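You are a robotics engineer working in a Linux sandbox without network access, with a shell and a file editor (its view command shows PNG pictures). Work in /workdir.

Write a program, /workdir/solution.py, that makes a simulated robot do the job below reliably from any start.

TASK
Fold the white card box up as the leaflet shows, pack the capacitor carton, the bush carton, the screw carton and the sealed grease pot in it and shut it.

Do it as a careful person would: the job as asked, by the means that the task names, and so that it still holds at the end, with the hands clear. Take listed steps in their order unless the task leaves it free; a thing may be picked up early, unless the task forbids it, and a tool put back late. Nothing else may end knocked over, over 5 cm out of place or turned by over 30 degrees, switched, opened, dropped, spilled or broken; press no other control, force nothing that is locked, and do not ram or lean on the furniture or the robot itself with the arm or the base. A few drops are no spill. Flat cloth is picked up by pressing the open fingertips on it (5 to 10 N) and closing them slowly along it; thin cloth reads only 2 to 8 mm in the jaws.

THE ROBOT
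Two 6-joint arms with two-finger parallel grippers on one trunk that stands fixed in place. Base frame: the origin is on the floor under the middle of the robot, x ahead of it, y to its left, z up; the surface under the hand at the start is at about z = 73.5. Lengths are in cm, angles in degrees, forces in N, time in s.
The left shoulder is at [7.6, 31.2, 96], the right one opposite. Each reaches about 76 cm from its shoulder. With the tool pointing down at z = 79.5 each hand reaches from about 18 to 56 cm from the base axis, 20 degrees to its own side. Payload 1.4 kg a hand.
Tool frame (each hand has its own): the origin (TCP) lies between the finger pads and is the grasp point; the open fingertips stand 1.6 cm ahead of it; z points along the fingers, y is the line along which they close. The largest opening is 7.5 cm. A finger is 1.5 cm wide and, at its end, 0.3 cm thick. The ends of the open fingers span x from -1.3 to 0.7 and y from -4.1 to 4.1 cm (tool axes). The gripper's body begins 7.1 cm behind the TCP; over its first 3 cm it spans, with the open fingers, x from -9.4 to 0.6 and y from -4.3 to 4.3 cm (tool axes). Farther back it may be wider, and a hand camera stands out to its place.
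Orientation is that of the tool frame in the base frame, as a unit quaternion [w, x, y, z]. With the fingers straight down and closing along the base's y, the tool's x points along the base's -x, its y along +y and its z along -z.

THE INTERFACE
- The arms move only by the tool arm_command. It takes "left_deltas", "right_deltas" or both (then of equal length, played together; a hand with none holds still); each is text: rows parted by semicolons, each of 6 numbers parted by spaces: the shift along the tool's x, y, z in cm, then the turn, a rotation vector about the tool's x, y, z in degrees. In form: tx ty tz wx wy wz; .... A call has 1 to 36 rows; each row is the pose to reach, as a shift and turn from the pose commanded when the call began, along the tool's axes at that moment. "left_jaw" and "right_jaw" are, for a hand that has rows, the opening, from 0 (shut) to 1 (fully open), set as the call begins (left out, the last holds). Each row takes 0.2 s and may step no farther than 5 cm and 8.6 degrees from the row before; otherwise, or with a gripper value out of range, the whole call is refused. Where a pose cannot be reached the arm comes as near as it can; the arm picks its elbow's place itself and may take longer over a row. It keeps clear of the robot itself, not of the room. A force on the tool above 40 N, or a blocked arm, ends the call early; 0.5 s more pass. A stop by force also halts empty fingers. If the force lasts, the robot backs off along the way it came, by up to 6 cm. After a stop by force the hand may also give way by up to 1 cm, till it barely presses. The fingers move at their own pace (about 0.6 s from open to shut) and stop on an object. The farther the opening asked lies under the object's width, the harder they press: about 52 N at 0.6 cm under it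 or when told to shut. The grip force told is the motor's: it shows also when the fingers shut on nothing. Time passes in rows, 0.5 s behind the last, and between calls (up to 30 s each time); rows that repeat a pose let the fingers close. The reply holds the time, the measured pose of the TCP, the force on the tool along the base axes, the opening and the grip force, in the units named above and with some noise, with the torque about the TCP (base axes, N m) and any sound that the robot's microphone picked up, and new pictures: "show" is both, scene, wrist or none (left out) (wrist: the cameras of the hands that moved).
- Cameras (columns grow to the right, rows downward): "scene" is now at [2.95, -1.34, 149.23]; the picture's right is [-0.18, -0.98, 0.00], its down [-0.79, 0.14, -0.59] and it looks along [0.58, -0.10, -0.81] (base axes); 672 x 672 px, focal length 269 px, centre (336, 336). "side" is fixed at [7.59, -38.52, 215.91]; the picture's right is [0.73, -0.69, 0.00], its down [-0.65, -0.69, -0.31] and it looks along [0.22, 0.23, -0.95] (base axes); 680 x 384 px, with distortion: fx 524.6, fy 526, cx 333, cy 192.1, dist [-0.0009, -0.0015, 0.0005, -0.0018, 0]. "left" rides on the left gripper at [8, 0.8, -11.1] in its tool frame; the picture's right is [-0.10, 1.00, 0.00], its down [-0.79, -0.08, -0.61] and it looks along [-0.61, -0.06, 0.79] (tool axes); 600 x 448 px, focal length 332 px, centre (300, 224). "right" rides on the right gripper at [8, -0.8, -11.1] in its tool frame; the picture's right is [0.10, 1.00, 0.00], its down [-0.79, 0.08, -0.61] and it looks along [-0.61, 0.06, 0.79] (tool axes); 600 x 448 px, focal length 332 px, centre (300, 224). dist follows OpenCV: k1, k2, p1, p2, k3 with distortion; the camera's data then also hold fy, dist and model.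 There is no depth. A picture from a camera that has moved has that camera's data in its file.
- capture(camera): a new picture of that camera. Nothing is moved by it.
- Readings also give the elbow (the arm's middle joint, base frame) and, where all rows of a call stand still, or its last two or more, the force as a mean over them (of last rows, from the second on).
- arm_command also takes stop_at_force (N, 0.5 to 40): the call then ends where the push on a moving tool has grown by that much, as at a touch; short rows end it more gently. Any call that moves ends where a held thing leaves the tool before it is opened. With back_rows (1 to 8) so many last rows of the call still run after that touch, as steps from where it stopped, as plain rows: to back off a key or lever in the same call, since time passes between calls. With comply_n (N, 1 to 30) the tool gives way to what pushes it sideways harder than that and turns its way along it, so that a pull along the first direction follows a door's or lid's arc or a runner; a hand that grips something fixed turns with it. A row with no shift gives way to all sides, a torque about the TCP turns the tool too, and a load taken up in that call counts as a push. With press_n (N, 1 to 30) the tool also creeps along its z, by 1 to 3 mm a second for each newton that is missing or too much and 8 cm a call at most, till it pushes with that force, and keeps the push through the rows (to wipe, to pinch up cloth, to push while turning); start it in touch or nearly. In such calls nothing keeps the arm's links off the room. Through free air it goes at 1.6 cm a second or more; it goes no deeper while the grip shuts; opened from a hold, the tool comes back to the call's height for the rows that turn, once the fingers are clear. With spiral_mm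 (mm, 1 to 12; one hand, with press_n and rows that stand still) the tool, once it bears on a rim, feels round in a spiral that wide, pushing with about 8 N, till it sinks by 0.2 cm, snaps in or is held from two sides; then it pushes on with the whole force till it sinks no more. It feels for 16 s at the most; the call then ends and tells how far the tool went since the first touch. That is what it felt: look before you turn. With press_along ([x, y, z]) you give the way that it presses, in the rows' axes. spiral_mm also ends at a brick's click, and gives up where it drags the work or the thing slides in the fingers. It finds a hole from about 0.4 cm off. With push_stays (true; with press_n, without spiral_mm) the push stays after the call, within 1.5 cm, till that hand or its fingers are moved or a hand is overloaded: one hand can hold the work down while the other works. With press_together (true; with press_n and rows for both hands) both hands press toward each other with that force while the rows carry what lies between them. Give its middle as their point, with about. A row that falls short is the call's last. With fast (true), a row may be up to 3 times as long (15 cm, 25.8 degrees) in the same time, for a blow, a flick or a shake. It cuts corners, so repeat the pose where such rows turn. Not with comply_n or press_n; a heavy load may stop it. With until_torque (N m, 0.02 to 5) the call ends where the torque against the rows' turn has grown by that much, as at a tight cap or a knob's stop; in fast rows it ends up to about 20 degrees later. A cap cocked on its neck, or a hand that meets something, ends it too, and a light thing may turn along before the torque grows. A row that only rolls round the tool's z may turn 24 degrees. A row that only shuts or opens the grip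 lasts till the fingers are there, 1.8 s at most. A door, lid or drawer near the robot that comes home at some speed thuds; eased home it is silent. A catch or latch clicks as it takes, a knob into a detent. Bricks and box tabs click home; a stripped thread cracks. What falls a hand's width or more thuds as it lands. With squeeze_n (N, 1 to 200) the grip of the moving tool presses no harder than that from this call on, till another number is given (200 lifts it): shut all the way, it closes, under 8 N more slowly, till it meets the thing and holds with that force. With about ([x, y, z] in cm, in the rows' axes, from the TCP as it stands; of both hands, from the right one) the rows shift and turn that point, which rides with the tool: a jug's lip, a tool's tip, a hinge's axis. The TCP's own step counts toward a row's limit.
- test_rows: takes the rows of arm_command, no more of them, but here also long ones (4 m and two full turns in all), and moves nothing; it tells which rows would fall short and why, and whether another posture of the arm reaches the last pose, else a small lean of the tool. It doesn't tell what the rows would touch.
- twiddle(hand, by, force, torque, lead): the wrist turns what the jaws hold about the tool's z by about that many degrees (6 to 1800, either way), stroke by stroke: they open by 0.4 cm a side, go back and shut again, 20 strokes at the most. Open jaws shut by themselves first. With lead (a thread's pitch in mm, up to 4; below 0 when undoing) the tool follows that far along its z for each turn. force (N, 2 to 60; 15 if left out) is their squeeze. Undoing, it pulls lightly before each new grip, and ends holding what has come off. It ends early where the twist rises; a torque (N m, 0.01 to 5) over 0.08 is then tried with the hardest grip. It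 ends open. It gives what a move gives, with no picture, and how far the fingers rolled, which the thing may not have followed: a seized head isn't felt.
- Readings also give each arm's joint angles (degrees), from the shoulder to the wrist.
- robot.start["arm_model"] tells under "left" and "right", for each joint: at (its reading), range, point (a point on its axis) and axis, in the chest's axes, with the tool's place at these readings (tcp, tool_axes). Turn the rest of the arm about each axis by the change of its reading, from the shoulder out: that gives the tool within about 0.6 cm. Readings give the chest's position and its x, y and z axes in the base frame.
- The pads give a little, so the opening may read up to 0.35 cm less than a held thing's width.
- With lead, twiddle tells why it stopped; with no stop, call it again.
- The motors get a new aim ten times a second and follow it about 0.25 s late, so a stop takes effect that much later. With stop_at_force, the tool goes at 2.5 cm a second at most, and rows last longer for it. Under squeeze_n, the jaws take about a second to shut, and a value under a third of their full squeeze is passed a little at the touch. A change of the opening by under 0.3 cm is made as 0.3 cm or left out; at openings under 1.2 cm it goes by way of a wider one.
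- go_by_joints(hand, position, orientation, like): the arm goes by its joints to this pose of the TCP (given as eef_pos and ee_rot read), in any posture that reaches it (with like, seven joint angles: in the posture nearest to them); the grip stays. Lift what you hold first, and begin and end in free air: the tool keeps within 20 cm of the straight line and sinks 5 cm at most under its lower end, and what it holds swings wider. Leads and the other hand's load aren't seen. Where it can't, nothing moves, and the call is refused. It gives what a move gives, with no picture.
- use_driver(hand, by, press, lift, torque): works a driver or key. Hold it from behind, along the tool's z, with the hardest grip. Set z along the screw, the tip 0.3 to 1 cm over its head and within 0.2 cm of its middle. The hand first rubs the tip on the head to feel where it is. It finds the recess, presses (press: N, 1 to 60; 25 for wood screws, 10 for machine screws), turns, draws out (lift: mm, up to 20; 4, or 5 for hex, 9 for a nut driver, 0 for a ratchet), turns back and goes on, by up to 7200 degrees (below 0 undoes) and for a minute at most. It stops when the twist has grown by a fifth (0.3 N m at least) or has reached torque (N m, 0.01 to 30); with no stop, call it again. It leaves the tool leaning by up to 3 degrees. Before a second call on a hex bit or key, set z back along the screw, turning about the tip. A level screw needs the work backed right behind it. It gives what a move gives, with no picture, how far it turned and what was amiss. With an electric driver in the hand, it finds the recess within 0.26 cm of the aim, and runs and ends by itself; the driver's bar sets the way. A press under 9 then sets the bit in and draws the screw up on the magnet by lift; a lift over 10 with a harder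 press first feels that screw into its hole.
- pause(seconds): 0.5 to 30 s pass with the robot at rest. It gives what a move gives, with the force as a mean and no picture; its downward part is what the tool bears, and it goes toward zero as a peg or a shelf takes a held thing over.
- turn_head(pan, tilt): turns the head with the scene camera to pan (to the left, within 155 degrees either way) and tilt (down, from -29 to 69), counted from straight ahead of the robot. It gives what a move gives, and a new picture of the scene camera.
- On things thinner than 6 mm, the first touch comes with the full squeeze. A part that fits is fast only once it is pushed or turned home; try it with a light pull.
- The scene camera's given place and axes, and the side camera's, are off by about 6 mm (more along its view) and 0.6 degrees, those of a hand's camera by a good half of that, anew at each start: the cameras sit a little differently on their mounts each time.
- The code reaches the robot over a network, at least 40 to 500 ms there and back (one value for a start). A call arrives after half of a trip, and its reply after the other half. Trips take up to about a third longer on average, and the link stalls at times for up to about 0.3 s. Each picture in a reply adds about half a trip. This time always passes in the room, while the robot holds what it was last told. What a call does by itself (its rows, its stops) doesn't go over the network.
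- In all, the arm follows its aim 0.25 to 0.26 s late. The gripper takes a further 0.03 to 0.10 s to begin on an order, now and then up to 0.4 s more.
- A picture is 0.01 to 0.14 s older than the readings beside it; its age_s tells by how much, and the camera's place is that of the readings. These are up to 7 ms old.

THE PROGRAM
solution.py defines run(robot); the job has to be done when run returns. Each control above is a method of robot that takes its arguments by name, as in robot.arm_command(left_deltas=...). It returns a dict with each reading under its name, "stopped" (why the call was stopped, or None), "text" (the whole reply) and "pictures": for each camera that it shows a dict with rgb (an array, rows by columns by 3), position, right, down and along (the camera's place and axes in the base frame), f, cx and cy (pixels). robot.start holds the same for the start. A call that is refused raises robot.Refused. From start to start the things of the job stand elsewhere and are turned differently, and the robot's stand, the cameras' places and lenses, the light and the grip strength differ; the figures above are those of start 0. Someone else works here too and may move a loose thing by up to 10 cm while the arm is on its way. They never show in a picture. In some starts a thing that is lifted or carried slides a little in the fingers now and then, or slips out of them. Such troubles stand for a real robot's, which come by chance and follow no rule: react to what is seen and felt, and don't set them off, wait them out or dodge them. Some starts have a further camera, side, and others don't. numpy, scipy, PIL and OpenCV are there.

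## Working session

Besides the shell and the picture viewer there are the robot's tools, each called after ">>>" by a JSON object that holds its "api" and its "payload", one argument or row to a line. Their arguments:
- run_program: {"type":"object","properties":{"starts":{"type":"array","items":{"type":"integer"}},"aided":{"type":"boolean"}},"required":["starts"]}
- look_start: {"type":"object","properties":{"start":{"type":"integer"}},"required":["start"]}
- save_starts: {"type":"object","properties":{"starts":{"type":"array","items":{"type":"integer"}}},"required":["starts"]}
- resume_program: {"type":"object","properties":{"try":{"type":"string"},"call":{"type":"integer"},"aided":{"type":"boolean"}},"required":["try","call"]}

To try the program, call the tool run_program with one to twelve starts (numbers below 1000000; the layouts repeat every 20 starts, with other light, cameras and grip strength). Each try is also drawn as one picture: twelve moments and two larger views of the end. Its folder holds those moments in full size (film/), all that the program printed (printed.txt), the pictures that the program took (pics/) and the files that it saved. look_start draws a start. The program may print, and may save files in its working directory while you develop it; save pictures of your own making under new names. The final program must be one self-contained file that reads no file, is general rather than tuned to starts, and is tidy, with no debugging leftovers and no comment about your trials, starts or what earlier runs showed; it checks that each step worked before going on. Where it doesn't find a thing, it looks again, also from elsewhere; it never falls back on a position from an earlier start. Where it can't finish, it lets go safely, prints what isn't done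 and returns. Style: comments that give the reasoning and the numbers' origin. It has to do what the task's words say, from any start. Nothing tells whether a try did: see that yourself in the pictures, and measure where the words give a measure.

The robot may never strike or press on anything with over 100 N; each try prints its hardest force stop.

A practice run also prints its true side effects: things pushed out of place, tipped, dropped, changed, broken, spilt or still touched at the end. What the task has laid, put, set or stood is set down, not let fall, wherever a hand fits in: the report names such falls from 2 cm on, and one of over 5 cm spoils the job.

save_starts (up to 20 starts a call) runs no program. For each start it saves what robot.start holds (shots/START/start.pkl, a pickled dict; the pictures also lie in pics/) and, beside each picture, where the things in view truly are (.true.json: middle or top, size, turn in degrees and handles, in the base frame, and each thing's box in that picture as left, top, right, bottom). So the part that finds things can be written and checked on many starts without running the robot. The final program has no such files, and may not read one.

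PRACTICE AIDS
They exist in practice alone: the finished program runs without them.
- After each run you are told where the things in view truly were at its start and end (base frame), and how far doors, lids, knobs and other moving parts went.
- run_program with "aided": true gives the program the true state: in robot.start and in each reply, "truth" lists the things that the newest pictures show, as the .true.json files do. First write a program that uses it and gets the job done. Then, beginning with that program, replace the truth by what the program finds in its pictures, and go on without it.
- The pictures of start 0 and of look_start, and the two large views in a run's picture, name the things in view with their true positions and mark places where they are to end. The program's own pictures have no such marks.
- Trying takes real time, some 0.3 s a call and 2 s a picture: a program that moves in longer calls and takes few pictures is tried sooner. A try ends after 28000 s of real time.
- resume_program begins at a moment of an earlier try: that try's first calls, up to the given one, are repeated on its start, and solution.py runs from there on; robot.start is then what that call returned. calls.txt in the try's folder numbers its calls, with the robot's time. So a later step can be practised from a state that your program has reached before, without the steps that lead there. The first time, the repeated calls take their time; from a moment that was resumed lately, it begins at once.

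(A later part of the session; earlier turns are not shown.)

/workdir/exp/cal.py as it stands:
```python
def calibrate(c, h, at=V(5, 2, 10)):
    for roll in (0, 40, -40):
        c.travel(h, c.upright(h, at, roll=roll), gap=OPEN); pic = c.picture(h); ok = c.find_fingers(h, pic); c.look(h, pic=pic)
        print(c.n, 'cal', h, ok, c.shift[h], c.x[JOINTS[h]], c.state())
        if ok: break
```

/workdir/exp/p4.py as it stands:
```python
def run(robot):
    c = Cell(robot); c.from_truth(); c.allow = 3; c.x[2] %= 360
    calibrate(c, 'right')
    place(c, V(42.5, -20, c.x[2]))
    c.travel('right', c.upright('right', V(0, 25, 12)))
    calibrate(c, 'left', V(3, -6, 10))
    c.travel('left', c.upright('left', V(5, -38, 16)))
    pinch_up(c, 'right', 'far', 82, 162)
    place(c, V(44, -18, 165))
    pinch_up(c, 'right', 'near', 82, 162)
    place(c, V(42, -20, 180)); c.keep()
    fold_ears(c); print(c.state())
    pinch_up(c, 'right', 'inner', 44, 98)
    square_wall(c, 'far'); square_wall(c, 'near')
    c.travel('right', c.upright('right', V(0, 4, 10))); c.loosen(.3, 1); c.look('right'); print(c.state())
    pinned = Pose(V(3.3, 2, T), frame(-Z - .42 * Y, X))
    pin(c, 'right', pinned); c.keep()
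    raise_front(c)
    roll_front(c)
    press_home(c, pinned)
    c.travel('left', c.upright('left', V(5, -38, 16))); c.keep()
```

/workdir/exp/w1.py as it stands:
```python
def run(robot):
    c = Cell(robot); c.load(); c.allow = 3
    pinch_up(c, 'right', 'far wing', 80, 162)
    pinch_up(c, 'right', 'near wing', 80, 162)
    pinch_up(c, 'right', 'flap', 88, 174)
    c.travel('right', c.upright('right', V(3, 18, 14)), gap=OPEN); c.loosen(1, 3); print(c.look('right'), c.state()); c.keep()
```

```bash
cd /workdir; wc -l src/*.py exp/l1.py exp/w1.py exp/p4.py exp/cal.py; cat src/k_lid.py; cat exp/l1.py
```

```text
   26 src/a_head.py
   50 src/b_kin.py
   38 src/c_model.py
  113 src/d_vis.py
  187 src/e_cell.py
   62 src/f_place.py
  123 src/g_pinch.py
   49 src/h_ears.py
   73 src/i_front.py
   84 src/k_lid.py
   56 src/z_dev.py
    6 exp/l1.py
    6 exp/w1.py
   21 exp/p4.py
    5 exp/cal.py
  899 total
def heading(angle):
    return V(0, cos(angle), sin(angle))
def lid_point(back, lid, along, out=0):
    """The point so far along the lid and so far off its outer face."""
    return V(0, 8.65, T / 2) + 5.25 * heading(back) + along * heading(back + lid) + (out + T / 2) * heading(back + lid - 90)
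def front_grip(height):
    return Pose(V(1.5, -8.33, height), frame(-Z - .5 * X, X))
def tell(cell, t, cam='scene'):
    cell.picture(cam); cell.keep()
    print(cell.n, t, 'R', cell.pose('right').tip, cell.force('right').round(), 'L', cell.pose('left').tip, cell.force('left').round(), 'box', cell.tbox - cell.x[BOX] + V(0, 0, 360),
          ' '.join('%s %.0f' % (short(n), cell.true.get(n, -1)) for n in ('back', 'lid', 'flap', 'near wing', 'far wing', 'near back', 'far back', 'top')))
def hold_front(cell):
    cell.travel('left', front_grip(8), height=12, gap=3.5, squeeze_n=30)
    cell.loosen(.3, 1); cell.look('left')
    cell.move('left', front_grip(2.5), step=1.5)
    cell.move('left', *[front_grip(2.5)] * 5, gap=0)
def free_front(cell):
    cell.move('left', *[front_grip(2.5)] * 3, front_grip(7.5), gap=2.6, step=1.5)
    cell.settle('left')
def lift_lid(cell):
    flap = cell.fold('flap')
    def grip(total, up=0):
        lid = min(total / 5, 11)
        return Pose(lid_point(total - lid, lid, 16.4, -T / 2) + (1.3 + up) * heading(total + flap) - 1 * X, frame(-heading(total + flap) - .35 * X, X))
    cell.travel('right', grip(0, 5.5), gap=3, squeeze_n=15)
    cell.loosen(.2, .5); cell.look('right')
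    cell.move('right', grip(0), step=1.5)
    cell.move('right', *[grip(0)] * 5, gap=0); tell(cell, 'gripped')
    print([round(cell.margin('right', grip(t))) for t in range(0, 110, 10)])
    cell.move('right', *[grip(t) for t in range(5, 81, 5)]); tell(cell, 'up')
    cell.move('right', *[grip(t) for t in range(75, 24, -5)]); tell(cell, 'down')
    cell.move('right', *[grip(25)] * 3, grip(25, 6), gap=4); cell.settle('right'); tell(cell, 'free')
    cell.expect('back', 21, 6); cell.expect('lid', 0, 2)
def pushing(back, lid, along=15, clear=0, gap=0):
    """The leading finger behind the lid. While the lid is flatter than the finger, its side bears on the lid's end."""
    out = .3 + (16.45 - along) * np.tan(np.radians(max(0, 62 - back - lid)))
    return Pose(lid_point(back, lid, along, out + clear) + 1.5 * X + heading(-35) * gap / 2, frame(-Z - .7 * Y - .6 * X, X))
def sweep_lid(cell):
    cell.travel('right', cell.upright('right', V(0, 22, 20)), height=20, gap=0)
    print(cell.look('right'), cell.state(), cell.spread('back'))
    back = cell.fold('back') + cell.fold('lid')
    start = pushing(back, 0, clear=1.2); aside = start.tip + V(1, 4.5, 1.5)
    cell.travel('right', Pose(aside, start.R), height=10 + back / 3)
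    cell.move('right', start); tell(cell, 'behind')
    cell.move('right', *[pushing(t * 6 / 7, t / 7) for t in np.linspace(back, 66, 7)], step=2); tell(cell, '66')
    cell.move('right', *[pushing(b, 10, a, gap=OPEN) for b, a in ((66, 14), (70, 13.5), (74, 12.5), (77, 11.5))], step=2, gap=OPEN); tell(cell, '87')
def shut_lid(cell):
    grip = cell.pose('left'); gap = 1.7; sink = .6
    def forked(lean, height, back=0):
        R = rot(X, lean) @ front_grip(0).R
        return Pose(V(1.5, grip.tip[1] - .5, height) + heading(lean) * gap / 2 + heading(lean + 90) * back, R)
    def cornered(lid, clear=0):
        pose = pushing(90, lid, 5.95 / sin(lid), clear, OPEN)
        return Pose(pose.tip - Z * sink, pose.R, (3 if clear == 0 else 0) * heading(lid + 180))
    def tucking(lid, flap, out=0, depth=2.8):
        angle = 90 + lid + flap
        return Pose(lid_point(90, lid, 16.4, -T / 2) + depth * heading(angle) + (.4 + out) * heading(angle - 90) + 1.5 * X, forked(38, 0).R)
    cell.move('left', *[forked(0, 2.5)] * 2, forked(0, 4.3), forked(18, 4.5), forked(35, 4.6), *[forked(48, 4.6)] * 2, gap=gap, step=1, swing=5); tell(cell, 'guide', 'left')
    cell.move('right', *[pushing(b, l, 10.5, gap=OPEN) for b, l in ((84, 10), (90, 12), (90, 19), (90, 26))], step=1); tell(cell, '116', 'left')
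    cell.move('right', *[pushing(90, l, a, gap=OPEN) for l, a in ((32, 10.2), (39, 9.6), (46, 8.8), (53, 7.9))], cornered(58), step=1); tell(cell, '58', 'left')
    cell.move('left', forked(48, 4.6, 2), forked(48, 4.6, 5), Pose(V(1.5, -13, 10.5), forked(40, 0).R), step=1.5); cell.settle('left')
    cell.expect('back', 90, 1); cell.expect('flap', cell.fold('flap'), 4)
    for _ in range(4):
        cell.move('right', cornered(63), cornered(63))
        cell.expect('lid', 63, 6); cell.loosen(.6, 1.5)
        print(cell.look('left'), cell.state(), cell.spread('lid'), sink)
        if abs(cell.fold('lid') - 63) < 2:
            break
        sink += .12 * (63 - cell.fold('lid'))
    flap = cell.fold('flap')
    cell.move('left', tucking(63, flap, 2), gap=0); tell(cell, 'at flap', 'left')
    push = V(0, 0, 0)
    for w in (flap + 8, 80, 92, 104, 110):
        push = cell.follow('left', tucking(63, w), push)
    tell(cell, 'tuck %.0f %s' % (w, push.round()), 'left')
    for lid in (67, 71, 74):
        cell.move('right', cornered(lid), cornered(lid))
        push = cell.follow('left', tucking(lid, 110), push); tell(cell, 'lower %.0f %s' % (lid, push.round()), 'left')
    cell.move('right', cornered(77), cornered(80)); tell(cell, '80', 'left')
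    cell.move('left', Pose(tucking(74, 110).tip + V(0, -2, .7), forked(38, 0).R), Pose(V(1.5, -13, 10), forked(38, 0).R), step=1); tell(cell, 'out', 'left')
    cell.move('right', cornered(85), cornered(90), step=.5); tell(cell, '90', 'left')
    press(cell, 'right', cornered(90), 16); tell(cell, 'pressed', 'left')
    cell.move('right', cornered(90, 1), cornered(90, 8), step=1); tell(cell, 'off', 'left')
    cell.call('pause', seconds=20); tell(cell, 'later', 'left')
def run(robot):
    c = Cell(robot); c.load(); c.allow = 2
    hold_front(c)
    lift_lid(c)
    sweep_lid(c)
    shut_lid(c)
```

```bash
cd /workdir; cat src/e_cell.py
```

```text
HINGES = NAMES[1:]
BOX, FOLDS = slice(0, 3), slice(3, 3 + len(HINGES))
JOINTS = {h: slice(FOLDS.stop + 9 * i, FOLDS.stop + 9 * i + 6) for i, h in enumerate(HANDS)}
MOUNT = {h: slice(JOINTS[h].stop, JOINTS[h].stop + 3) for h in HANDS}
OPEN = 7.5
CORNER = V(.7, 0, 1.3) - TIP
class Pose:
    """Where the point between the fingertips is to be (box frame), and the force with which the hand is to push at a point."""
    def __init__(s, tip, R, push=V(0, 0, 0), at=None):
        s.tip, s.R, s.push, s.at = tip, R, push, tip if at is None else at
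class Cell:
    def __init__(s, robot):
        s.robot, s.last = robot, robot.start
        s.aim = {h: s.reading(h) for h in HANDS}
        s.x = np.zeros(MOUNT['right'].stop)
        spread = np.full(len(s.x), .05)
        for h in HANDS:
            spread[JOINTS[h]], spread[MOUNT[h]] = (.7, .7, 1, 2, 2, 2.5), .35
        s.P = np.diag(spread ** 2)
        s.shift = {h: np.zeros(3) for h in HANDS}
        s.seen, s.clicks = {}, 0
    def call(s, name, **arguments):
        reply = getattr(s.robot, name)(**arguments)
        if 'left_eef_pos' in reply:
            s.last = reply
        s.clicks += sum(line.count('click') for line in reply['text'].split('\n') if line.startswith('heard'))
        return reply
    def reading(s, hand):
        w, x, y, z = s.last[hand + '_ee_rot']
        R = Rotation.from_quat([x, y, z, w]).as_matrix()
        return V(*s.last[hand + '_eef_pos']) + R @ TIP, R
    def box(s, x=None):
        x = s.x if x is None else x
        return V(x[0], x[1], TABLE), rot(Z, x[2])
    def fold(s, name):
        return s.x[FOLDS][HINGES.index(name)]
    def spread(s, name):
        return np.sqrt(np.diag(s.P)[FOLDS][HINGES.index(name)])
    def expect(s, name, angle, spread):
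        i = FOLDS.start + HINGES.index(name)
        s.x[i], s.P[i], s.P[:, i] = angle, 0, 0
        s.P[i, i] = spread ** 2
    def loosen(s, cm, degrees, folds=0):
        s.P[BOX, BOX] += np.diag(V(cm, cm, degrees) ** 2)
        s.P[FOLDS, FOLDS] += np.diag((folds * (abs(s.x[FOLDS]) > 3)) ** 2.)
    def pose(s, hand):
        """The hand's true pose in the box frame."""
        tip, R = s.reading(hand); o, B = s.box()
        tip, R = bent(arm(hand, tip, R), tip, R, s.x[JOINTS[hand]])
        return Pose(B.T @ (tip - o), B.T @ R)
    def gap(s, hand):
        return s.last[hand + '_opening']
    def force(s, hand):
        return s.box()[1].T @ V(*s.last[hand + '_ft_force'])
    def world(s, pose):
        o, B = s.box()
        return o + B @ pose.tip, B @ pose.R
    def command(s, hand, pose):
        """What the readings have to be asked for, so that the hand stands at the pose and pushes as it says."""
        o, B = s.box(); tip, R = s.world(pose)
        chain = arm(hand, tip, R)
        give = np.degrees(torques(chain, B @ pose.push, o + B @ pose.at) / STIFFNESS)
        return bent(chain, tip, R, give - s.x[JOINTS[hand]])
    def margin(s, hand, pose):
        return min(margin(hand, *s.world(pose)), margin(hand, *s.command(hand, pose)))
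    def drive(s, hand, targets, step=3.0, swing=7.0, gap=None, holding=False, **options):
        """Straight moves through targets given as readings. Tells whether the hand went all the way."""
        rows = []; tip, R = s.aim[hand]
        for to_tip, to_R in targets:
            w = turn_between(R, to_R)
            n = int(max(np.linalg.norm(to_tip - tip) / step, np.linalg.norm(w) / swing)) + 1
            rows += [(tip + (to_tip - tip) * i / n, R @ turn(w * i / n)) for i in range(1, n + 1)]
            tip, R = to_tip, to_R
        if gap is not None:
            options[hand + '_jaw'] = float(np.clip(gap / OPEN, 0, 1))
        for first in range(0, len(rows), 36):
            tip, R = s.aim[hand]; part = rows[first:first + 36]
            options[hand + '_deltas'] = '; '.join(
                ' '.join('%.3f' % v for v in (*(R.T @ (t - Q @ TIP - tip) + TIP), *turn_between(R, Q))) for t, Q in part)
            reply = s.call('arm_command', **options)
            s.aim[hand] = part[-1]
            if reply['stopped'] or 'out of reach' in reply['text']:
                if reply['stopped'] or np.linalg.norm(s.reading(hand)[0] - s.aim[hand][0]) > 4:
                    s.aim[hand] = s.reading(hand)
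                lost = re.search(r'row (\d+).*left the tool', reply['stopped'] or '')
                if lost and not holding:
                    return s.drive(hand, rows[first + int(lost[1]) - 1:], 1.01 * step, 1.01 * swing, holding=True, **options)
                return False
        return True
    def move(s, hand, *poses, **options):
        return s.drive(hand, [s.command(hand, p) for p in poses], **options)
    def follow(s, hand, pose, push, gap=None, rows=2, load=1, **options):
        """One step against a springy load. The wrist gives by about 1 cm for 2.5 N, so the hand's lag tells the push for the next step."""
        s.move(hand, *[Pose(pose.tip, pose.R, push)] * rows, gap=gap, step=1, **options)
        return np.clip(push + 2 * load * (pose.tip - s.pose(hand).tip), -14, 14)
    def travel(s, hand, pose, height=14, **options):
        """Up, across with the last joint kept within its range, and down."""
        (t0, R0), (t1, R1) = s.aim[hand], s.command(hand, pose)
        a, b = (V(t[0], t[1], max(t[2], TABLE + height)) for t in (t0, t1))
        roll0, roll1 = (arm(hand, t, R)[0][5] for t, R in (s.reading(hand), (t1, R1)))
        way = [(a, R0)]
        steps = int(max(np.linalg.norm(b - a) / 10, abs(roll1 - roll0) / 30)) + 1
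        for f in np.arange(1, steps) / steps:
            t = a + (b - a) * f
            way.append((t, rolled(hand, t, unit(R0[:, 2] * (1 - f) + R1[:, 2] * f), roll0 + (roll1 - roll0) * f)))
        done = s.drive(hand, [(t, eased(hand, t, R)) for t, R in way + [(b, R1)]] + [(t1, R1)], **options)
        s.settle(hand)
        if not done and np.linalg.norm(s.reading(hand)[0] - t1) > 1.5:
            raise Trouble('the %s hand cannot get to where it is needed' % hand)
    def picture(s, camera):
        return Picture(s.call('capture', camera=camera)['pictures'][camera])
    def settle(s, hand):
        """In free air the arm rests within 2 mm of its aim, so more than that is what a stop has left over."""
        (t0, R0), (t1, R1) = s.aim[hand], s.reading(hand)
        if np.linalg.norm(t1 - t0) > .3 or np.linalg.norm(turn_between(R0, R1)) > .9:
            s.aim[hand] = t1, R1
    def hide_fingers(s, hand, pic):
        tip, R = s.reading(hand); lens, axes = R.T @ (pic.pos - tip) + s.shift[hand], R.T @ pic.axes
        solids = [[(x, side * (s.gap(hand) / 2 + y), z) for z, flare, thick in pair for x in (flare, .7) for y in (0, thick)]
                  for side in (-1, 1) for pair in zip(FINGER, FINGER[1:])]
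        for solid in solids + [[(x, y, z) for x in (-9.4, .7) for y in (-6, 6) for z in (-6.8, -12)]]:
            pic.hide((np.array(solid) - TIP - lens) @ axes)
    def match(s, hand, pic, pressing=False):
        """Fits the card's edges in a picture of the hand's camera, starting from the present estimate."""
        tip, R = s.reading(hand); chain = arm(hand, tip, R)
        lens, axes = R.T @ (pic.pos - tip) + s.shift[hand], R.T @ pic.axes
        L = np.linalg.cholesky(s.P + 1e-9 * np.eye(len(s.x)))
        play = V(.3, 1, 1, 1.5, 1.5, 1) if pressing else V(.15, .15, .2, .3, .3, .3)
        def scene(z):
            x = s.x + L @ z[6:]; o, B = s.box(x)
            t, Q = bent(chain, tip, R, x[JOINTS[hand]] + play * z[:6])
            return B.T @ (t + Q @ lens - o), B.T @ Q @ turn(x[MOUNT[hand]]) @ axes, dict(zip(HINGES, x[FOLDS]))
        z, C, seen = fit(pic, scene, 6 + len(s.x))
        good, due = np.sum(list(seen.values()), 0)
        return dict(x=s.x + L @ z[6:], P=L @ C[6:, 6:] @ L.T, seen=seen, good=good, share=good / max(due, 55), view=scene(z))
    def look(s, hand, fold=None, guesses=(), pic=None):
        """Updates the estimate from a picture. Where the edges aren't as expected, the card may have slid or a fold be elsewhere."""
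        s.settle(hand)
        pic = pic or s.picture(hand)
        s.hide_fingers(hand, pic)
        shows = lambda m: fold is None or m['seen'][fold][0] >= max(8, .45 * m['seen'][fold][1])
        best = s.match(hand, pic); kept = s.x.copy(), s.P.copy()
        s.loosen(2.5, 6, 5)
        for guess in (None, None, *guesses):
            if best['share'] > .75 and shows(best):
                break
            if guess is not None:
                s.expect(fold, guess, 10)
            other = s.match(hand, pic)
            if other['good'] + 30 * shows(other) > 1.05 * best['good'] + 30 * shows(best):
                best = other
        found = best['share'] > .55
        s.x, s.P = (best['x'], best['P']) if found else kept
        s.seen = best['seen']; s.debug(pic, best['view'])
        return found and shows(best) and (fold is None or s.spread(fold) < 3.5)
    def upright(s, hand, tip, lean=V(0, 0, 0), roll=0):
        """The pose at a point with the last joint at roll, leaning so many degrees toward a level direction if it can."""
        o, B = s.box(); at = o + B @ tip
        return Pose(tip, B.T @ eased(hand, at, rolled(hand, at, B @ turn(np.cross(Z, lean)) @ -Z, roll)))
    def measure(s, hand, fold, expected, guesses=range(0, 101, 20)):
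        """Measures a fold after work on it: from where the hand is and, if that isn't clear, from two more places."""
        s.expect(fold, expected, 10); s.loosen(.5, 1.5)
        for roll in (None, 0, 50):
            if roll is not None:
                R, t = panel_poses(dict(zip(HINGES, s.x[FOLDS])))[fold]
                middle = R @ V(*PANELS[fold]['outline'].mean(0), 0) + t
                s.travel(hand, s.upright(hand, middle * (.8, 1, 0) + Z * 10, roll=roll), height=10, gap=OPEN)
                s.expect(fold, s.fold(fold), 10)
            if s.look(hand, fold, guesses):
                return True
        return False
    def debug(s, *a):
        pass
    def find_fingers(s, hand, pic):
        """Corrects the camera's place on the hand by where it sees the open fingertips."""
        tip, R = s.reading(hand); lens, axes = R.T @ (pic.pos - tip), R.T @ pic.axes
        corners = [CORNER + Y * side * (s.gap(hand) / 2 + .08) for side in (-1, 1)]
        pixels = [find_tip(pic, pic.pixels((c - lens) @ axes)) for c in corners]
        if any(p is None for p in pixels):
            return False
        rays = [unit(axes @ V(*((p - pic.c) / pic.f), 1)) for p in pixels]
        across = [np.eye(3) - np.outer(r, r) for r in rays]
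        shift = np.linalg.solve(sum(across) + .005 * np.eye(3), sum(A @ (c - lens) for A, c in zip(across, corners)))
        if np.linalg.norm(shift) > 1.5:
            return False
        s.shift[hand] = shift
        return True
```

```bash
cd /workdir; cat src/a_head.py src/b_kin.py src/c_model.py src/z_dev.py; cat r.sh b.sh log.sh last.sh
```

```text
import re
import numpy as np, cv2
from scipy.spatial.transform import Rotation
TABLE = 73.5
def V(*a):
    return np.array(a, float)
X, Y, Z = np.eye(3)
def unit(v):
    return v / np.linalg.norm(v)
def turn(vector):
    """Matrix of a rotation vector in degrees."""
    return cv2.Rodrigues(np.radians(V(*vector)))[0]
def rot(axis, degrees):
    return turn(unit(axis) * degrees)
def turn_between(A, B):
    """Rotation vector in degrees, in A's axes, that takes A to B."""
    return np.degrees(Rotation.from_matrix(A.T @ B).as_rotvec())
def frame(z, x):
    z = unit(z); x = unit(x - z * (x @ z))
    return np.column_stack([x, np.cross(z, x), z])
def cos(degrees):
    return np.cos(np.radians(degrees))
def sin(degrees):
    return np.sin(np.radians(degrees))
class Trouble(Exception):
    pass
HANDS = ('left', 'right')
SIDE = {'left': -1, 'right': 1}
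TIP = V(.2, 0, 1.6)
WRIST = V(4.4, 0, 16.65) + TIP
# Sections through a finger, from the tip up: tool z, the flaring edge's x, thickness. The straight edge is at x = 0.7.
FINGER = [(1.6, -.4, .3), (-1.0, -3.4, .7), (-4.8, -9.4, 2.0), (-7.5, -9.4, 2.2)]
LIMITS = np.array([[-148, 173], [-88, 118], [20, 175], [-88, 88], [2, 178], [-118, 118]], float)
STIFFNESS = V(300, 280, 250, 17, 17, 13)
def arm(hand, tip, R):
    """Joint angles, joint axes and a point on each axis for a pose of the fingertips; out of reach, the elbow is straight."""
    side = SIDE[hand]; base = V(6, -30 * side, 96)
    wrist = tip - R @ WRIST
    ahead = unit((wrist - base) * (1, 1, 0)); across = np.cross(Z, ahead)
    z = R[:, 2]; link = unit(z - across * (z @ across))
    shoulder, fourth = base + 2 * ahead, wrist - 7.4 * link
    a, b = (fourth - shoulder) @ ahead, (fourth - shoulder)[2]
    c = (a * a + b * b - 26.4 ** 2 - 25.23 ** 2) / (2 * 26.4 * 25.23)
    bend = np.degrees(np.arccos(np.clip(c, -1, 1)))
    q2 = np.degrees(np.arctan2(a, b) - np.arctan2(25.23 * sin(bend), 26.4 + 25.23 * c))
    q3 = bend + 13.77 - 100 * max(c - 1, 0)
    q4 = (np.degrees(np.arctan2(link @ ahead, link[2])) - q2 - q3 + 180) % 360 - 180
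    q5 = 90 - side * np.degrees(np.arcsin(np.clip(z @ across, -1, 1)))
    fifth = np.cross(across, link)
    q6 = side * np.degrees(np.arctan2(np.cross(fifth, R[:, 0]) @ z, fifth @ R[:, 0]))
    q1 = side * np.degrees(np.arctan2(ahead[1], ahead[0]))
    elbow = shoulder + 26.4 * (ahead * sin(q2) + Z * cos(q2))
    return (V(q1, q2, q3, q4, q5, q6), np.array([Z, across, across, across, fifth, z]),
            np.array([base, shoulder, elbow, fourth, wrist, wrist]))
def bent(chain, tip, R, degrees):
    """The pose after each joint of the chain has turned by so many degrees."""
    for axis, point, d in list(zip(chain[1], chain[2], degrees))[::-1]:
        Q = turn(axis * d)
        tip, R = point + Q @ (tip - point), Q @ R
    return tip, R
def torques(chain, force, at):
    return (chain[1] * np.cross((at - chain[2]) / 100, force)).sum(1)
def margin(hand, tip, R):
    """Degrees to the nearest joint limit; the wrist also has to stay clear of the robot's mounting plate (x < 15)."""
    chain = arm(hand, tip, R)
    return min((chain[0] - LIMITS[:, 0]).min(), (LIMITS[:, 1] - chain[0]).min(), (chain[2][5][0] - 24) * 4)
def rolled(hand, tip, z, roll):
    """Tool axes with z as given and the last joint at about roll."""
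    R = frame(z, (V(6, -30 * SIDE[hand], 0) - tip) * (1, 1, 0))
    for _ in range(4):
        R = rot(z, (roll - arm(hand, tip, R)[0][5]) * SIDE[hand]) @ R
    return R
def eased(hand, tip, R):
    """The same axes, leant toward or away from the arm's base no more than it takes to bring them within reach."""
    across = np.cross(Z, (tip - V(6, -30 * SIDE[hand], 0)) * (1, 1, 0))
    return max((rot(across, lean) @ R for lean in sorted(range(-40, 41, 4), key=abs)), key=lambda Q: min(margin(hand, tip, Q), 6))
T = 0.28
def mirrored(half):
    return half + [(-x, y) for x, y in half[::-1]]
def build_panels():
    P = {}
    def add(name, parent, pivot, axis, outline):
        pts = np.array(outline, float)
        if np.sum(pts[:, 0] * np.roll(pts[:, 1], -1) - pts[:, 1] * np.roll(pts[:, 0], -1)) < 0:
            pts = pts[::-1]
        P[name] = dict(parent=parent, pivot=V(*pivot, T / 2), axis=V(*axis, 0), outline=pts)
    add('floor', None, (0, 0), (1, 0), mirrored([(9.15, -8.65), (9.15, 8.65)]))
    add('front', 'floor', (0, -8.65), (-1, 0), mirrored([(9.15, -13.97), (9.15, -8.65)]))
    add('top', 'front', (0, -13.97), (-1, 0), mirrored([(8.8, -14.64), (8.8, -13.97)]))
    add('inner', 'top', (0, -14.64), (-1, 0), mirrored([(3.3, -19.83), (3.5, -20.13), (6.5, -20.13), (6.7, -19.83), (8.8, -19.83), (8.8, -14.64)]))
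    add('back', 'floor', (0, 8.65), (1, 0), mirrored([(9.15, 8.65), (9.15, 13.9)]))
    add('lid', 'back', (0, 13.9), (1, 0), mirrored([(8.75, 13.9), (8.75, 30.35)]))
    add('flap', 'lid', (0, 30.35), (1, 0), mirrored([(8.25, 30.35), (7.1, 34.8)]))
    for s, n in ((1, 'near'), (-1, 'far')):
        m = lambda pts: [(s * x, y) for x, y in pts]
        add(n, 'floor', (9.15 * s, 0), (0, -s), m([(9.15, -8.33), (14.5, -8.33), (14.5, 8.33), (9.15, 8.33)]))
        for e, k in ((-1, ' front'), (1, ' back')):
            add(n + k, n, (11.9 * s, 8.33 * e), (e, 0), m([(x, y * e) for x, y in [(9.45, 8.33), (14.3, 8.33), (14.3, 12.35), (13.3, 14.35), (9.45, 14.35)]]))
        add(n + ' wing', 'lid', (8.75 * s, 22), (0, -s), m([(8.75, 14.6), (9.5, 14.6), (11.2, 16.0), (12.25, 17.6), (13.25, 19.4), (13.25, 27.9), (8.75, 29.7)]))
    return P
PANELS = build_panels()
def panel_poses(angles):
    """The wall top is too narrow to be seen by itself, so the angle given for the inner wall is that of both creases together."""
    out = {}; angles = dict(angles, inner=angles['inner'] - angles['top'])
    for n, p in PANELS.items():
        if p['parent'] is None:
            out[n] = (np.eye(3), np.zeros(3)); continue
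        R0, t0 = out[p['parent']]; R = rot(p['axis'], angles[n])
        out[n] = (R0 @ R, t0 + R0 @ (p['pivot'] - R @ p['pivot']))
    return out
# crease point, direction in which the panel lies, panel length
CREASES = {'far': (V(-9.15, 0, T), -X, 5.35), 'near': (V(9.15, 0, T), X, 5.35),
           'far wing': (V(-8.75, 23.5, T), -X, 4.5), 'near wing': (V(8.75, 23.5, T), X, 4.5),
           'flap': (V(0, 30.35, T), Y, 4.45), 'inner': (V(1.5, -14.4, T), -Y, 5.43)}
import pickle, builtins, os
np.set_printoptions(precision=2, suppress=True, linewidth=200)
_log = open('log.txt', 'w')
def print(*a): builtins.print(*a, file=_log, flush=True)
TRUE = {'left side': 'far', 'right side': 'near', 'left front ear': 'far front', 'left back ear': 'far back', 'right front ear': 'near front', 'right back ear': 'near back',
        'front wall': 'front', 'wall top': 'top', 'inner wall': 'inner', 'back wall': 'back', 'lid': 'lid', 'left lid wing': 'far wing', 'right lid wing': 'near wing'}
short = lambda n: ''.join(w[0] for w in n.split()) if ' ' in n else n
_Cell = Cell
class Cell(_Cell):
    def __init__(s, robot):
        _Cell.__init__(s, robot); s.n = 0; s.true = {}; s.tbox = None; s.things = {}; s.note(robot.start); s.rec = []
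    def note(s, o):
        t = o.get('truth')
        if isinstance(t, dict): t = t.get('things', t)
        for x in t or []:
            n = x['name'].replace('white card box', '').strip(); s.things[n] = x
            if n == '': s.tbox = V(*x['centre'][:2], x['yaw'])
            if 'now' in x: s.true[TRUE.get(n, 'flap' if 'flap' in n else n)] = x['now']
        if 'inner' in [TRUE.get(x['name'].replace('white card box', '').strip()) for x in t or []]: s.true['inner'] += s.true.get('top', 0)
    def call(s, name, **a):
        o = _Cell.call(s, name, **a); s.n += 1; s.note(o)
        extra = [l[:150] for l in o['text'].split('\n') if any(k in l for k in ('reach', 'sound', 'heard', 'click', 'thud'))]
        if extra or o.get('stopped'): print('   !', s.n, (o.get('stopped') or '')[:90], extra)
        if 'passed its limit' in (o.get('stopped') or '') and 'stop_at_force' not in a:
            s.stops = getattr(s, 'stops', 0) + 1
            if s.stops > getattr(s, 'allow', 1): raise SystemExit
        return o
    def debug(s, pic, scene):
        im = pic.rgb.copy(); im[..., 2][pic.free == 0] = 110; f = find_edges(pic, *scene, 4)
        if f is not None:
            for p, e in zip(f[2], abs(f[4]).min(1)): cv2.circle(im, tuple(int(v) for v in np.round(p)), 1, (0, 255, 0) if e < 1.5 else (255, 0, 0), -1)
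        cv2.putText(im, str(s.n), (5, 440), 0, .8, (0, 255, 255), 2)
        cv2.imwrite('v%03d.jpg' % s.n, im[..., ::-1])
    def look(s, hand, fold=None, guesses=(), pic=None):
        pic = pic or s.picture(hand)
        pickle.dump(dict(hand=hand, fold=fold, guesses=guesses, x=s.x, P=s.P, shift=s.shift, true=s.true, tbox=s.tbox, last={k: v for k, v in s.last.items() if k not in ('pictures', 'truth')},
                         pic=dict(rgb=cv2.imencode('.png', pic.rgb)[1], f=pic.f, cx=pic.c[0] + .5, cy=pic.c[1] + .5, position=pic.pos, right=pic.axes[:, 0], down=pic.axes[:, 1], along=pic.axes[:, 2])), open('s%03d.pkl' % s.n, 'wb'))
        p = _Cell.look(s, hand, fold, guesses, pic); s.keep()
        return p
    def measure(s, hand, fold, *a, **k):
        n = s.n; ok = _Cell.measure(s, hand, fold, *a, **k)
        print(s.n, fold, 'ok' if ok else 'UNSURE', '+%d' % (s.n - n), s.seen[fold], '%.1f' % s.spread(fold), s.state(fold))
        return ok
    def keep(s):
        pickle.dump((s.x, s.P, s.shift, s.aim), open('k%03d.pkl' % s.n, 'wb'))
    def load(s):
        s.x, s.P, s.shift, s.aim = pickle.loads(KEPT); s.n = RESUME
    def state(s, only=None):
        out = ['%s %.0f/%s' % (short(n), s.fold(n), '%.0f' % s.true[n] if n in s.true else '?') for n in HINGES if n == only or abs(s.fold(n) - s.true.get(n, s.fold(n))) > 3 or not only and abs(s.fold(n)) > 1.5]
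        e = s.x[BOX] - s.tbox if s.tbox is not None else s.x[BOX].copy(); e[2] = (e[2] + 180) % 360 - 180
        return '[%s] boxerr %.1f %.1f %.1f m%d' % (' '.join(out), *e, sum(g for g, _ in s.seen.values()))
    def from_truth(s):
        s.x[BOX] = s.tbox; s.loosen(.1, .3)
        for n, a in s.true.items():
            if n in HINGES: s.expect(n, a, 1 if abs(a) > 1 else .05)
VERBOSE = False
#!/bin/bash
# r.sh <run prefix> <call> files... : build a solution that resumes with the estimate kept at that call
cd /workdir; D=$(ls -d runs/$1*); N=$2; shift; shift
python3 - <<P
import pickle
open('tmp/kept.py','w').write('KEPT = %r\nRESUME = $N\n' % open('$D/k%03d.pkl' % $N,'rb').read())
P
./b.sh tmp/kept.py "$@"
#!/bin/bash
cd /workdir; cat src/[a-y]_*.py src/z_dev.py "$@" > solution.py; python3 -m py_compile solution.py; cat src/[a-y]_*.py > lib2.py
#!/bin/bash
# log.sh [run prefix]
if [ -n "$1" ]; then D=$(ls -d /workdir/runs/$1* | head -1); else D=$(/workdir/last.sh); fi
sed -E 's/ [a-z]+=-?0\b//g; s/ boxerr/ e/; s/; the commanded pose.*//; s/stopped in //' $D/log.txt | sed -E "s/hand out of reach, approached as far as the arm can/OOR/; s/the arm would //" | cut -c1-${W:-190} | awk "/^   !/{n++; if(n>3) next; print; next} {n=0; print}"
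#!/bin/bash
ls -d /workdir/runs/* | sort | tail -${1:-1} | head -1
```

```bash
cd /workdir; W=220 ./log.sh | tail -n +6 | head -50; ls runs/077_start8 runs/077_start8/pics | head -80
```

```text
True [front 90/90 top 83/79 inner 180/180 back 22/0 flap 63/62 near 88/89 nf 90/? nb 89/88 nw 89/89 far 89/89 ff 90/? fb 91/90 fw 92/92] e 0.2 0.3 0.7 m160 0.8964264104330039
472 behind R [ 1.76 28.64  5.21] [-4.  5. -2.] L [ 1.75 -8.47  2.38] [-0.  0.  0.] box [-0.16 -0.34 -0.7 ] back 0 lid -0 flap 62 nw 89 fw 92 nb 88 fb 90 top 79
474 66 R [ 1.5  18.24 17.96] [-5.  7. -0.] L [ 1.74 -8.47  2.38] [-2.  2. -0.] box [-0.16 -0.34 -0.7 ] back 0 lid 6 flap 62 nw 89 fw 92 nb 88 fb 90 top 79
476 87 R [ 1.33 14.04 14.64] [-6.  6. -1.] L [ 1.76 -8.5   2.36] [-0. -0. -0.] box [-0.16 -0.24 -0.7 ] back 78 lid 9 flap 62 nw 89 fw 92 nb 88 fb 90 top 79
478 guide R [ 1.34 14.02 14.59] [ 0.  1. -1.] L [ 1.65 -8.86  4.76] [ 0. -0.  0.] box [ 0.04 -0.14 -0.7 ] back 74 lid 7 flap 62 nw 89 fw 92 nb 89 fb 90 top 78
480 116 R [ 1.35  7.71 12.76] [-4.  3. -0.] L [ 1.66 -8.87  4.76] [ 0. -1.  1.] box [ 0.04 -0.14  0.3 ] back 90 lid 21 flap 62 nw 89 fw 92 nb 90 fb 90 top 78
482 58 R [1.54 5.4  7.76] [ 6.  7. 23.] L [ 1.57 -8.85  4.81] [ 1. -1.  1.] box [0.04 0.06 0.3 ] back 91 lid 52 flap 62 nw 89 fw 92 nb 92 fb 92 top 78
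   ! 483 row 3 (left hand): the held thing left the tool
False [front 90/90 top 83/78 inner 180/179 back 90/90 lid 63/51 flap 63/62 near 88/89 nf 90/90 nb 89/92 nw 89/89 far 89/89 ff 90/? fb 91/92 fw 92/92] e -0.2 -0.7 -0.3 m30 6.0 0.6
488 at flap R [1.25 4.95 7.89] [ 3.  2. 10.] L [ 1.48 -9.64 13.27] [ 4. -4. -1.] box [0.24 0.76 0.3 ] back 90 lid 51 flap 62 nw 89 fw 92 nb 92 fb 92 top 78
494 tuck 110 [-0.  3.  1.] R [1.2  4.94 7.92] [ 3.  3. 10.] L [ 1.52 -7.14  9.97] [ 1. -6. -1.] box [0.34 0.76 0.3 ] back 90 lid 50 flap 88 nw 89 fw 92 nb 92 fb 92 top 78
497 lower 67 [-0.  2. -0.] R [0.98 4.75 7.78] [ 2.  6. 17.] L [ 1.4  -6.74  9.59] [-0. -2.  3.] box [0.44 0.96 1.3 ] back 90 lid 49 flap 97 nw 89 fw 92 nb 92 fb 92 top 78
500 lower 71 [-0.  1. -1.] R [0.81 4.63 7.77] [ 5.  6. 21.] L [ 1.54 -6.75  8.41] [ 3. -3.  0.] box [0.54 1.16 1.3 ] back 90 lid 49 flap 92 nw 89 fw 92 nb 92 fb 92 top 78
503 lower 74 [-0.  1. -1.] R [0.58 4.45 7.71] [ 6.  6. 24.] L [ 1.63 -7.28  7.13] [1. 0. 2.] box [0.74 1.46 2.3 ] back 90 lid 48 flap 68 nw 89 fw 92 nb 92 fb 92 top 78
505 80 R [0.31 4.31 7.08] [ 2.  5. 15.] L [ 1.94 -7.98  6.46] [ 2. -3.  0.] box [0.94 1.76 2.3 ] back 90 lid 51 flap 66 nw 89 fw 92 nb 92 fb 92 top 78
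507 out R [0.79 4.89 5.88] [-0. -1.  5.] L [  1.58 -12.92   9.98] [-4.  5. -2.] box [0.84 1.76 2.3 ] back 90 lid 62 flap 48 nw 89 fw 92 nb 91 fb 91 top 78
509 90 R [1.01 4.77 4.63] [-1.  1.  3.] L [  1.57 -12.98   9.93] [-1.  2. -2.] box [0.84 1.76 2.3 ] back 90 lid 75 flap 48 nw 89 fw 92 nb 90 fb 91 top 78
515 pressed R [1.49 4.9  3.41] [ 1.  4. 12.] L [  1.58 -12.99   9.94] [-2.  2. -0.] box [0.54 1.46 2.3 ] back 90 lid 86 flap 38 nw 89 fw 92 nb 90 fb 91 top 78
517 off R [ 1.28  5.46 12.36] [ 0. -0. -4.] L [  1.58 -12.99   9.94] [-2.  1. -1.] box [ 0.74  4.36 -0.7 ] back 61 lid 56 flap 48 nw 89 fw 92 nb 88 fb 91 top 78
519 later R [ 1.24  5.47 12.41] [-1.  0. -1.] L [  1.53 -12.96   9.98] [-0. -1. -1.] box [ 0.74  4.36 -0.7 ] back 60 lid 56 flap 48 nw 89 fw 92 nb 88 fb 91 top 78
runs/077_start8:
calls.txt
film
film.png
k454.pkl
k458.pkl
k461.pkl
k463.pkl
k465.pkl
k467.pkl
k469.pkl
k472.pkl
k474.pkl
k476.pkl
k478.pkl
k480.pkl
k482.pkl
k486.pkl
k488.pkl
k494.pkl
k497.pkl
k500.pkl
k503.pkl
k505.pkl
k507.pkl
k509.pkl
k515.pkl
k517.pkl
k519.pkl
log.txt
pics
printed.txt
s454.pkl
s458.pkl
s469.pkl
s486.pkl
solution.py
v454.jpg
v458.jpg
v469.jpg
v486.jpg

runs/077_start8/pics:
509_right.json
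509_right.png
511_left.json
511_left.png
515_right.json
515_right.png
518_scene.json
518_scene.png
520_scene.json
520_scene.png
522_scene.json
522_scene.png
524_scene.json
524_scene.png
526_right.json
526_right.png
529_scene.json
529_scene.png
531_scene.json
531_scene.png
533_scene.json
533_scene.png
535_left.json
535_left.png
537_left.json
537_left.png
539_left.json
539_left.png
543_left.json
543_left.png
545_left.json
545_left.png
551_left.json
551_left.png
554_left.json
554_left.png
557_left.json
```

```bash
cd /workdir; python3 sh.py runs/077_start8 left 535 580 4 0.6; cat sh.py | head -30
```

```text
['535_left', '537_left', '539_left', '543_left', '545_left', '551_left', '554_left', '557_left', '560_left', '562_left', '564_left', '566_left', '572_left', '574_left', '577_left']
import sys, glob, os
from dev import *
# usage: sh.py run cam first last [cols] [scale] [crop l t r b]
a = sys.argv
run = a[1] if a[1] != '-' else sorted(glob.glob('runs/*'))[-1]
fs = [f for f in sorted(glob.glob(f'{run}/pics/*.png')) if any(c in os.path.basename(f) for c in a[2].split(',')) and int(a[3]) <= int(os.path.basename(f)[:3]) <= int(a[4])]
print([os.path.basename(f)[:-4] for f in fs])
sheet(fs, 'tmp/a.png', cols=int(a[5]) if len(a) > 5 else 3, scale=float(a[6]) if len(a) > 6 else .6, crop=tuple(map(int, a[7:11])) if len(a) > 7 else None)
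```

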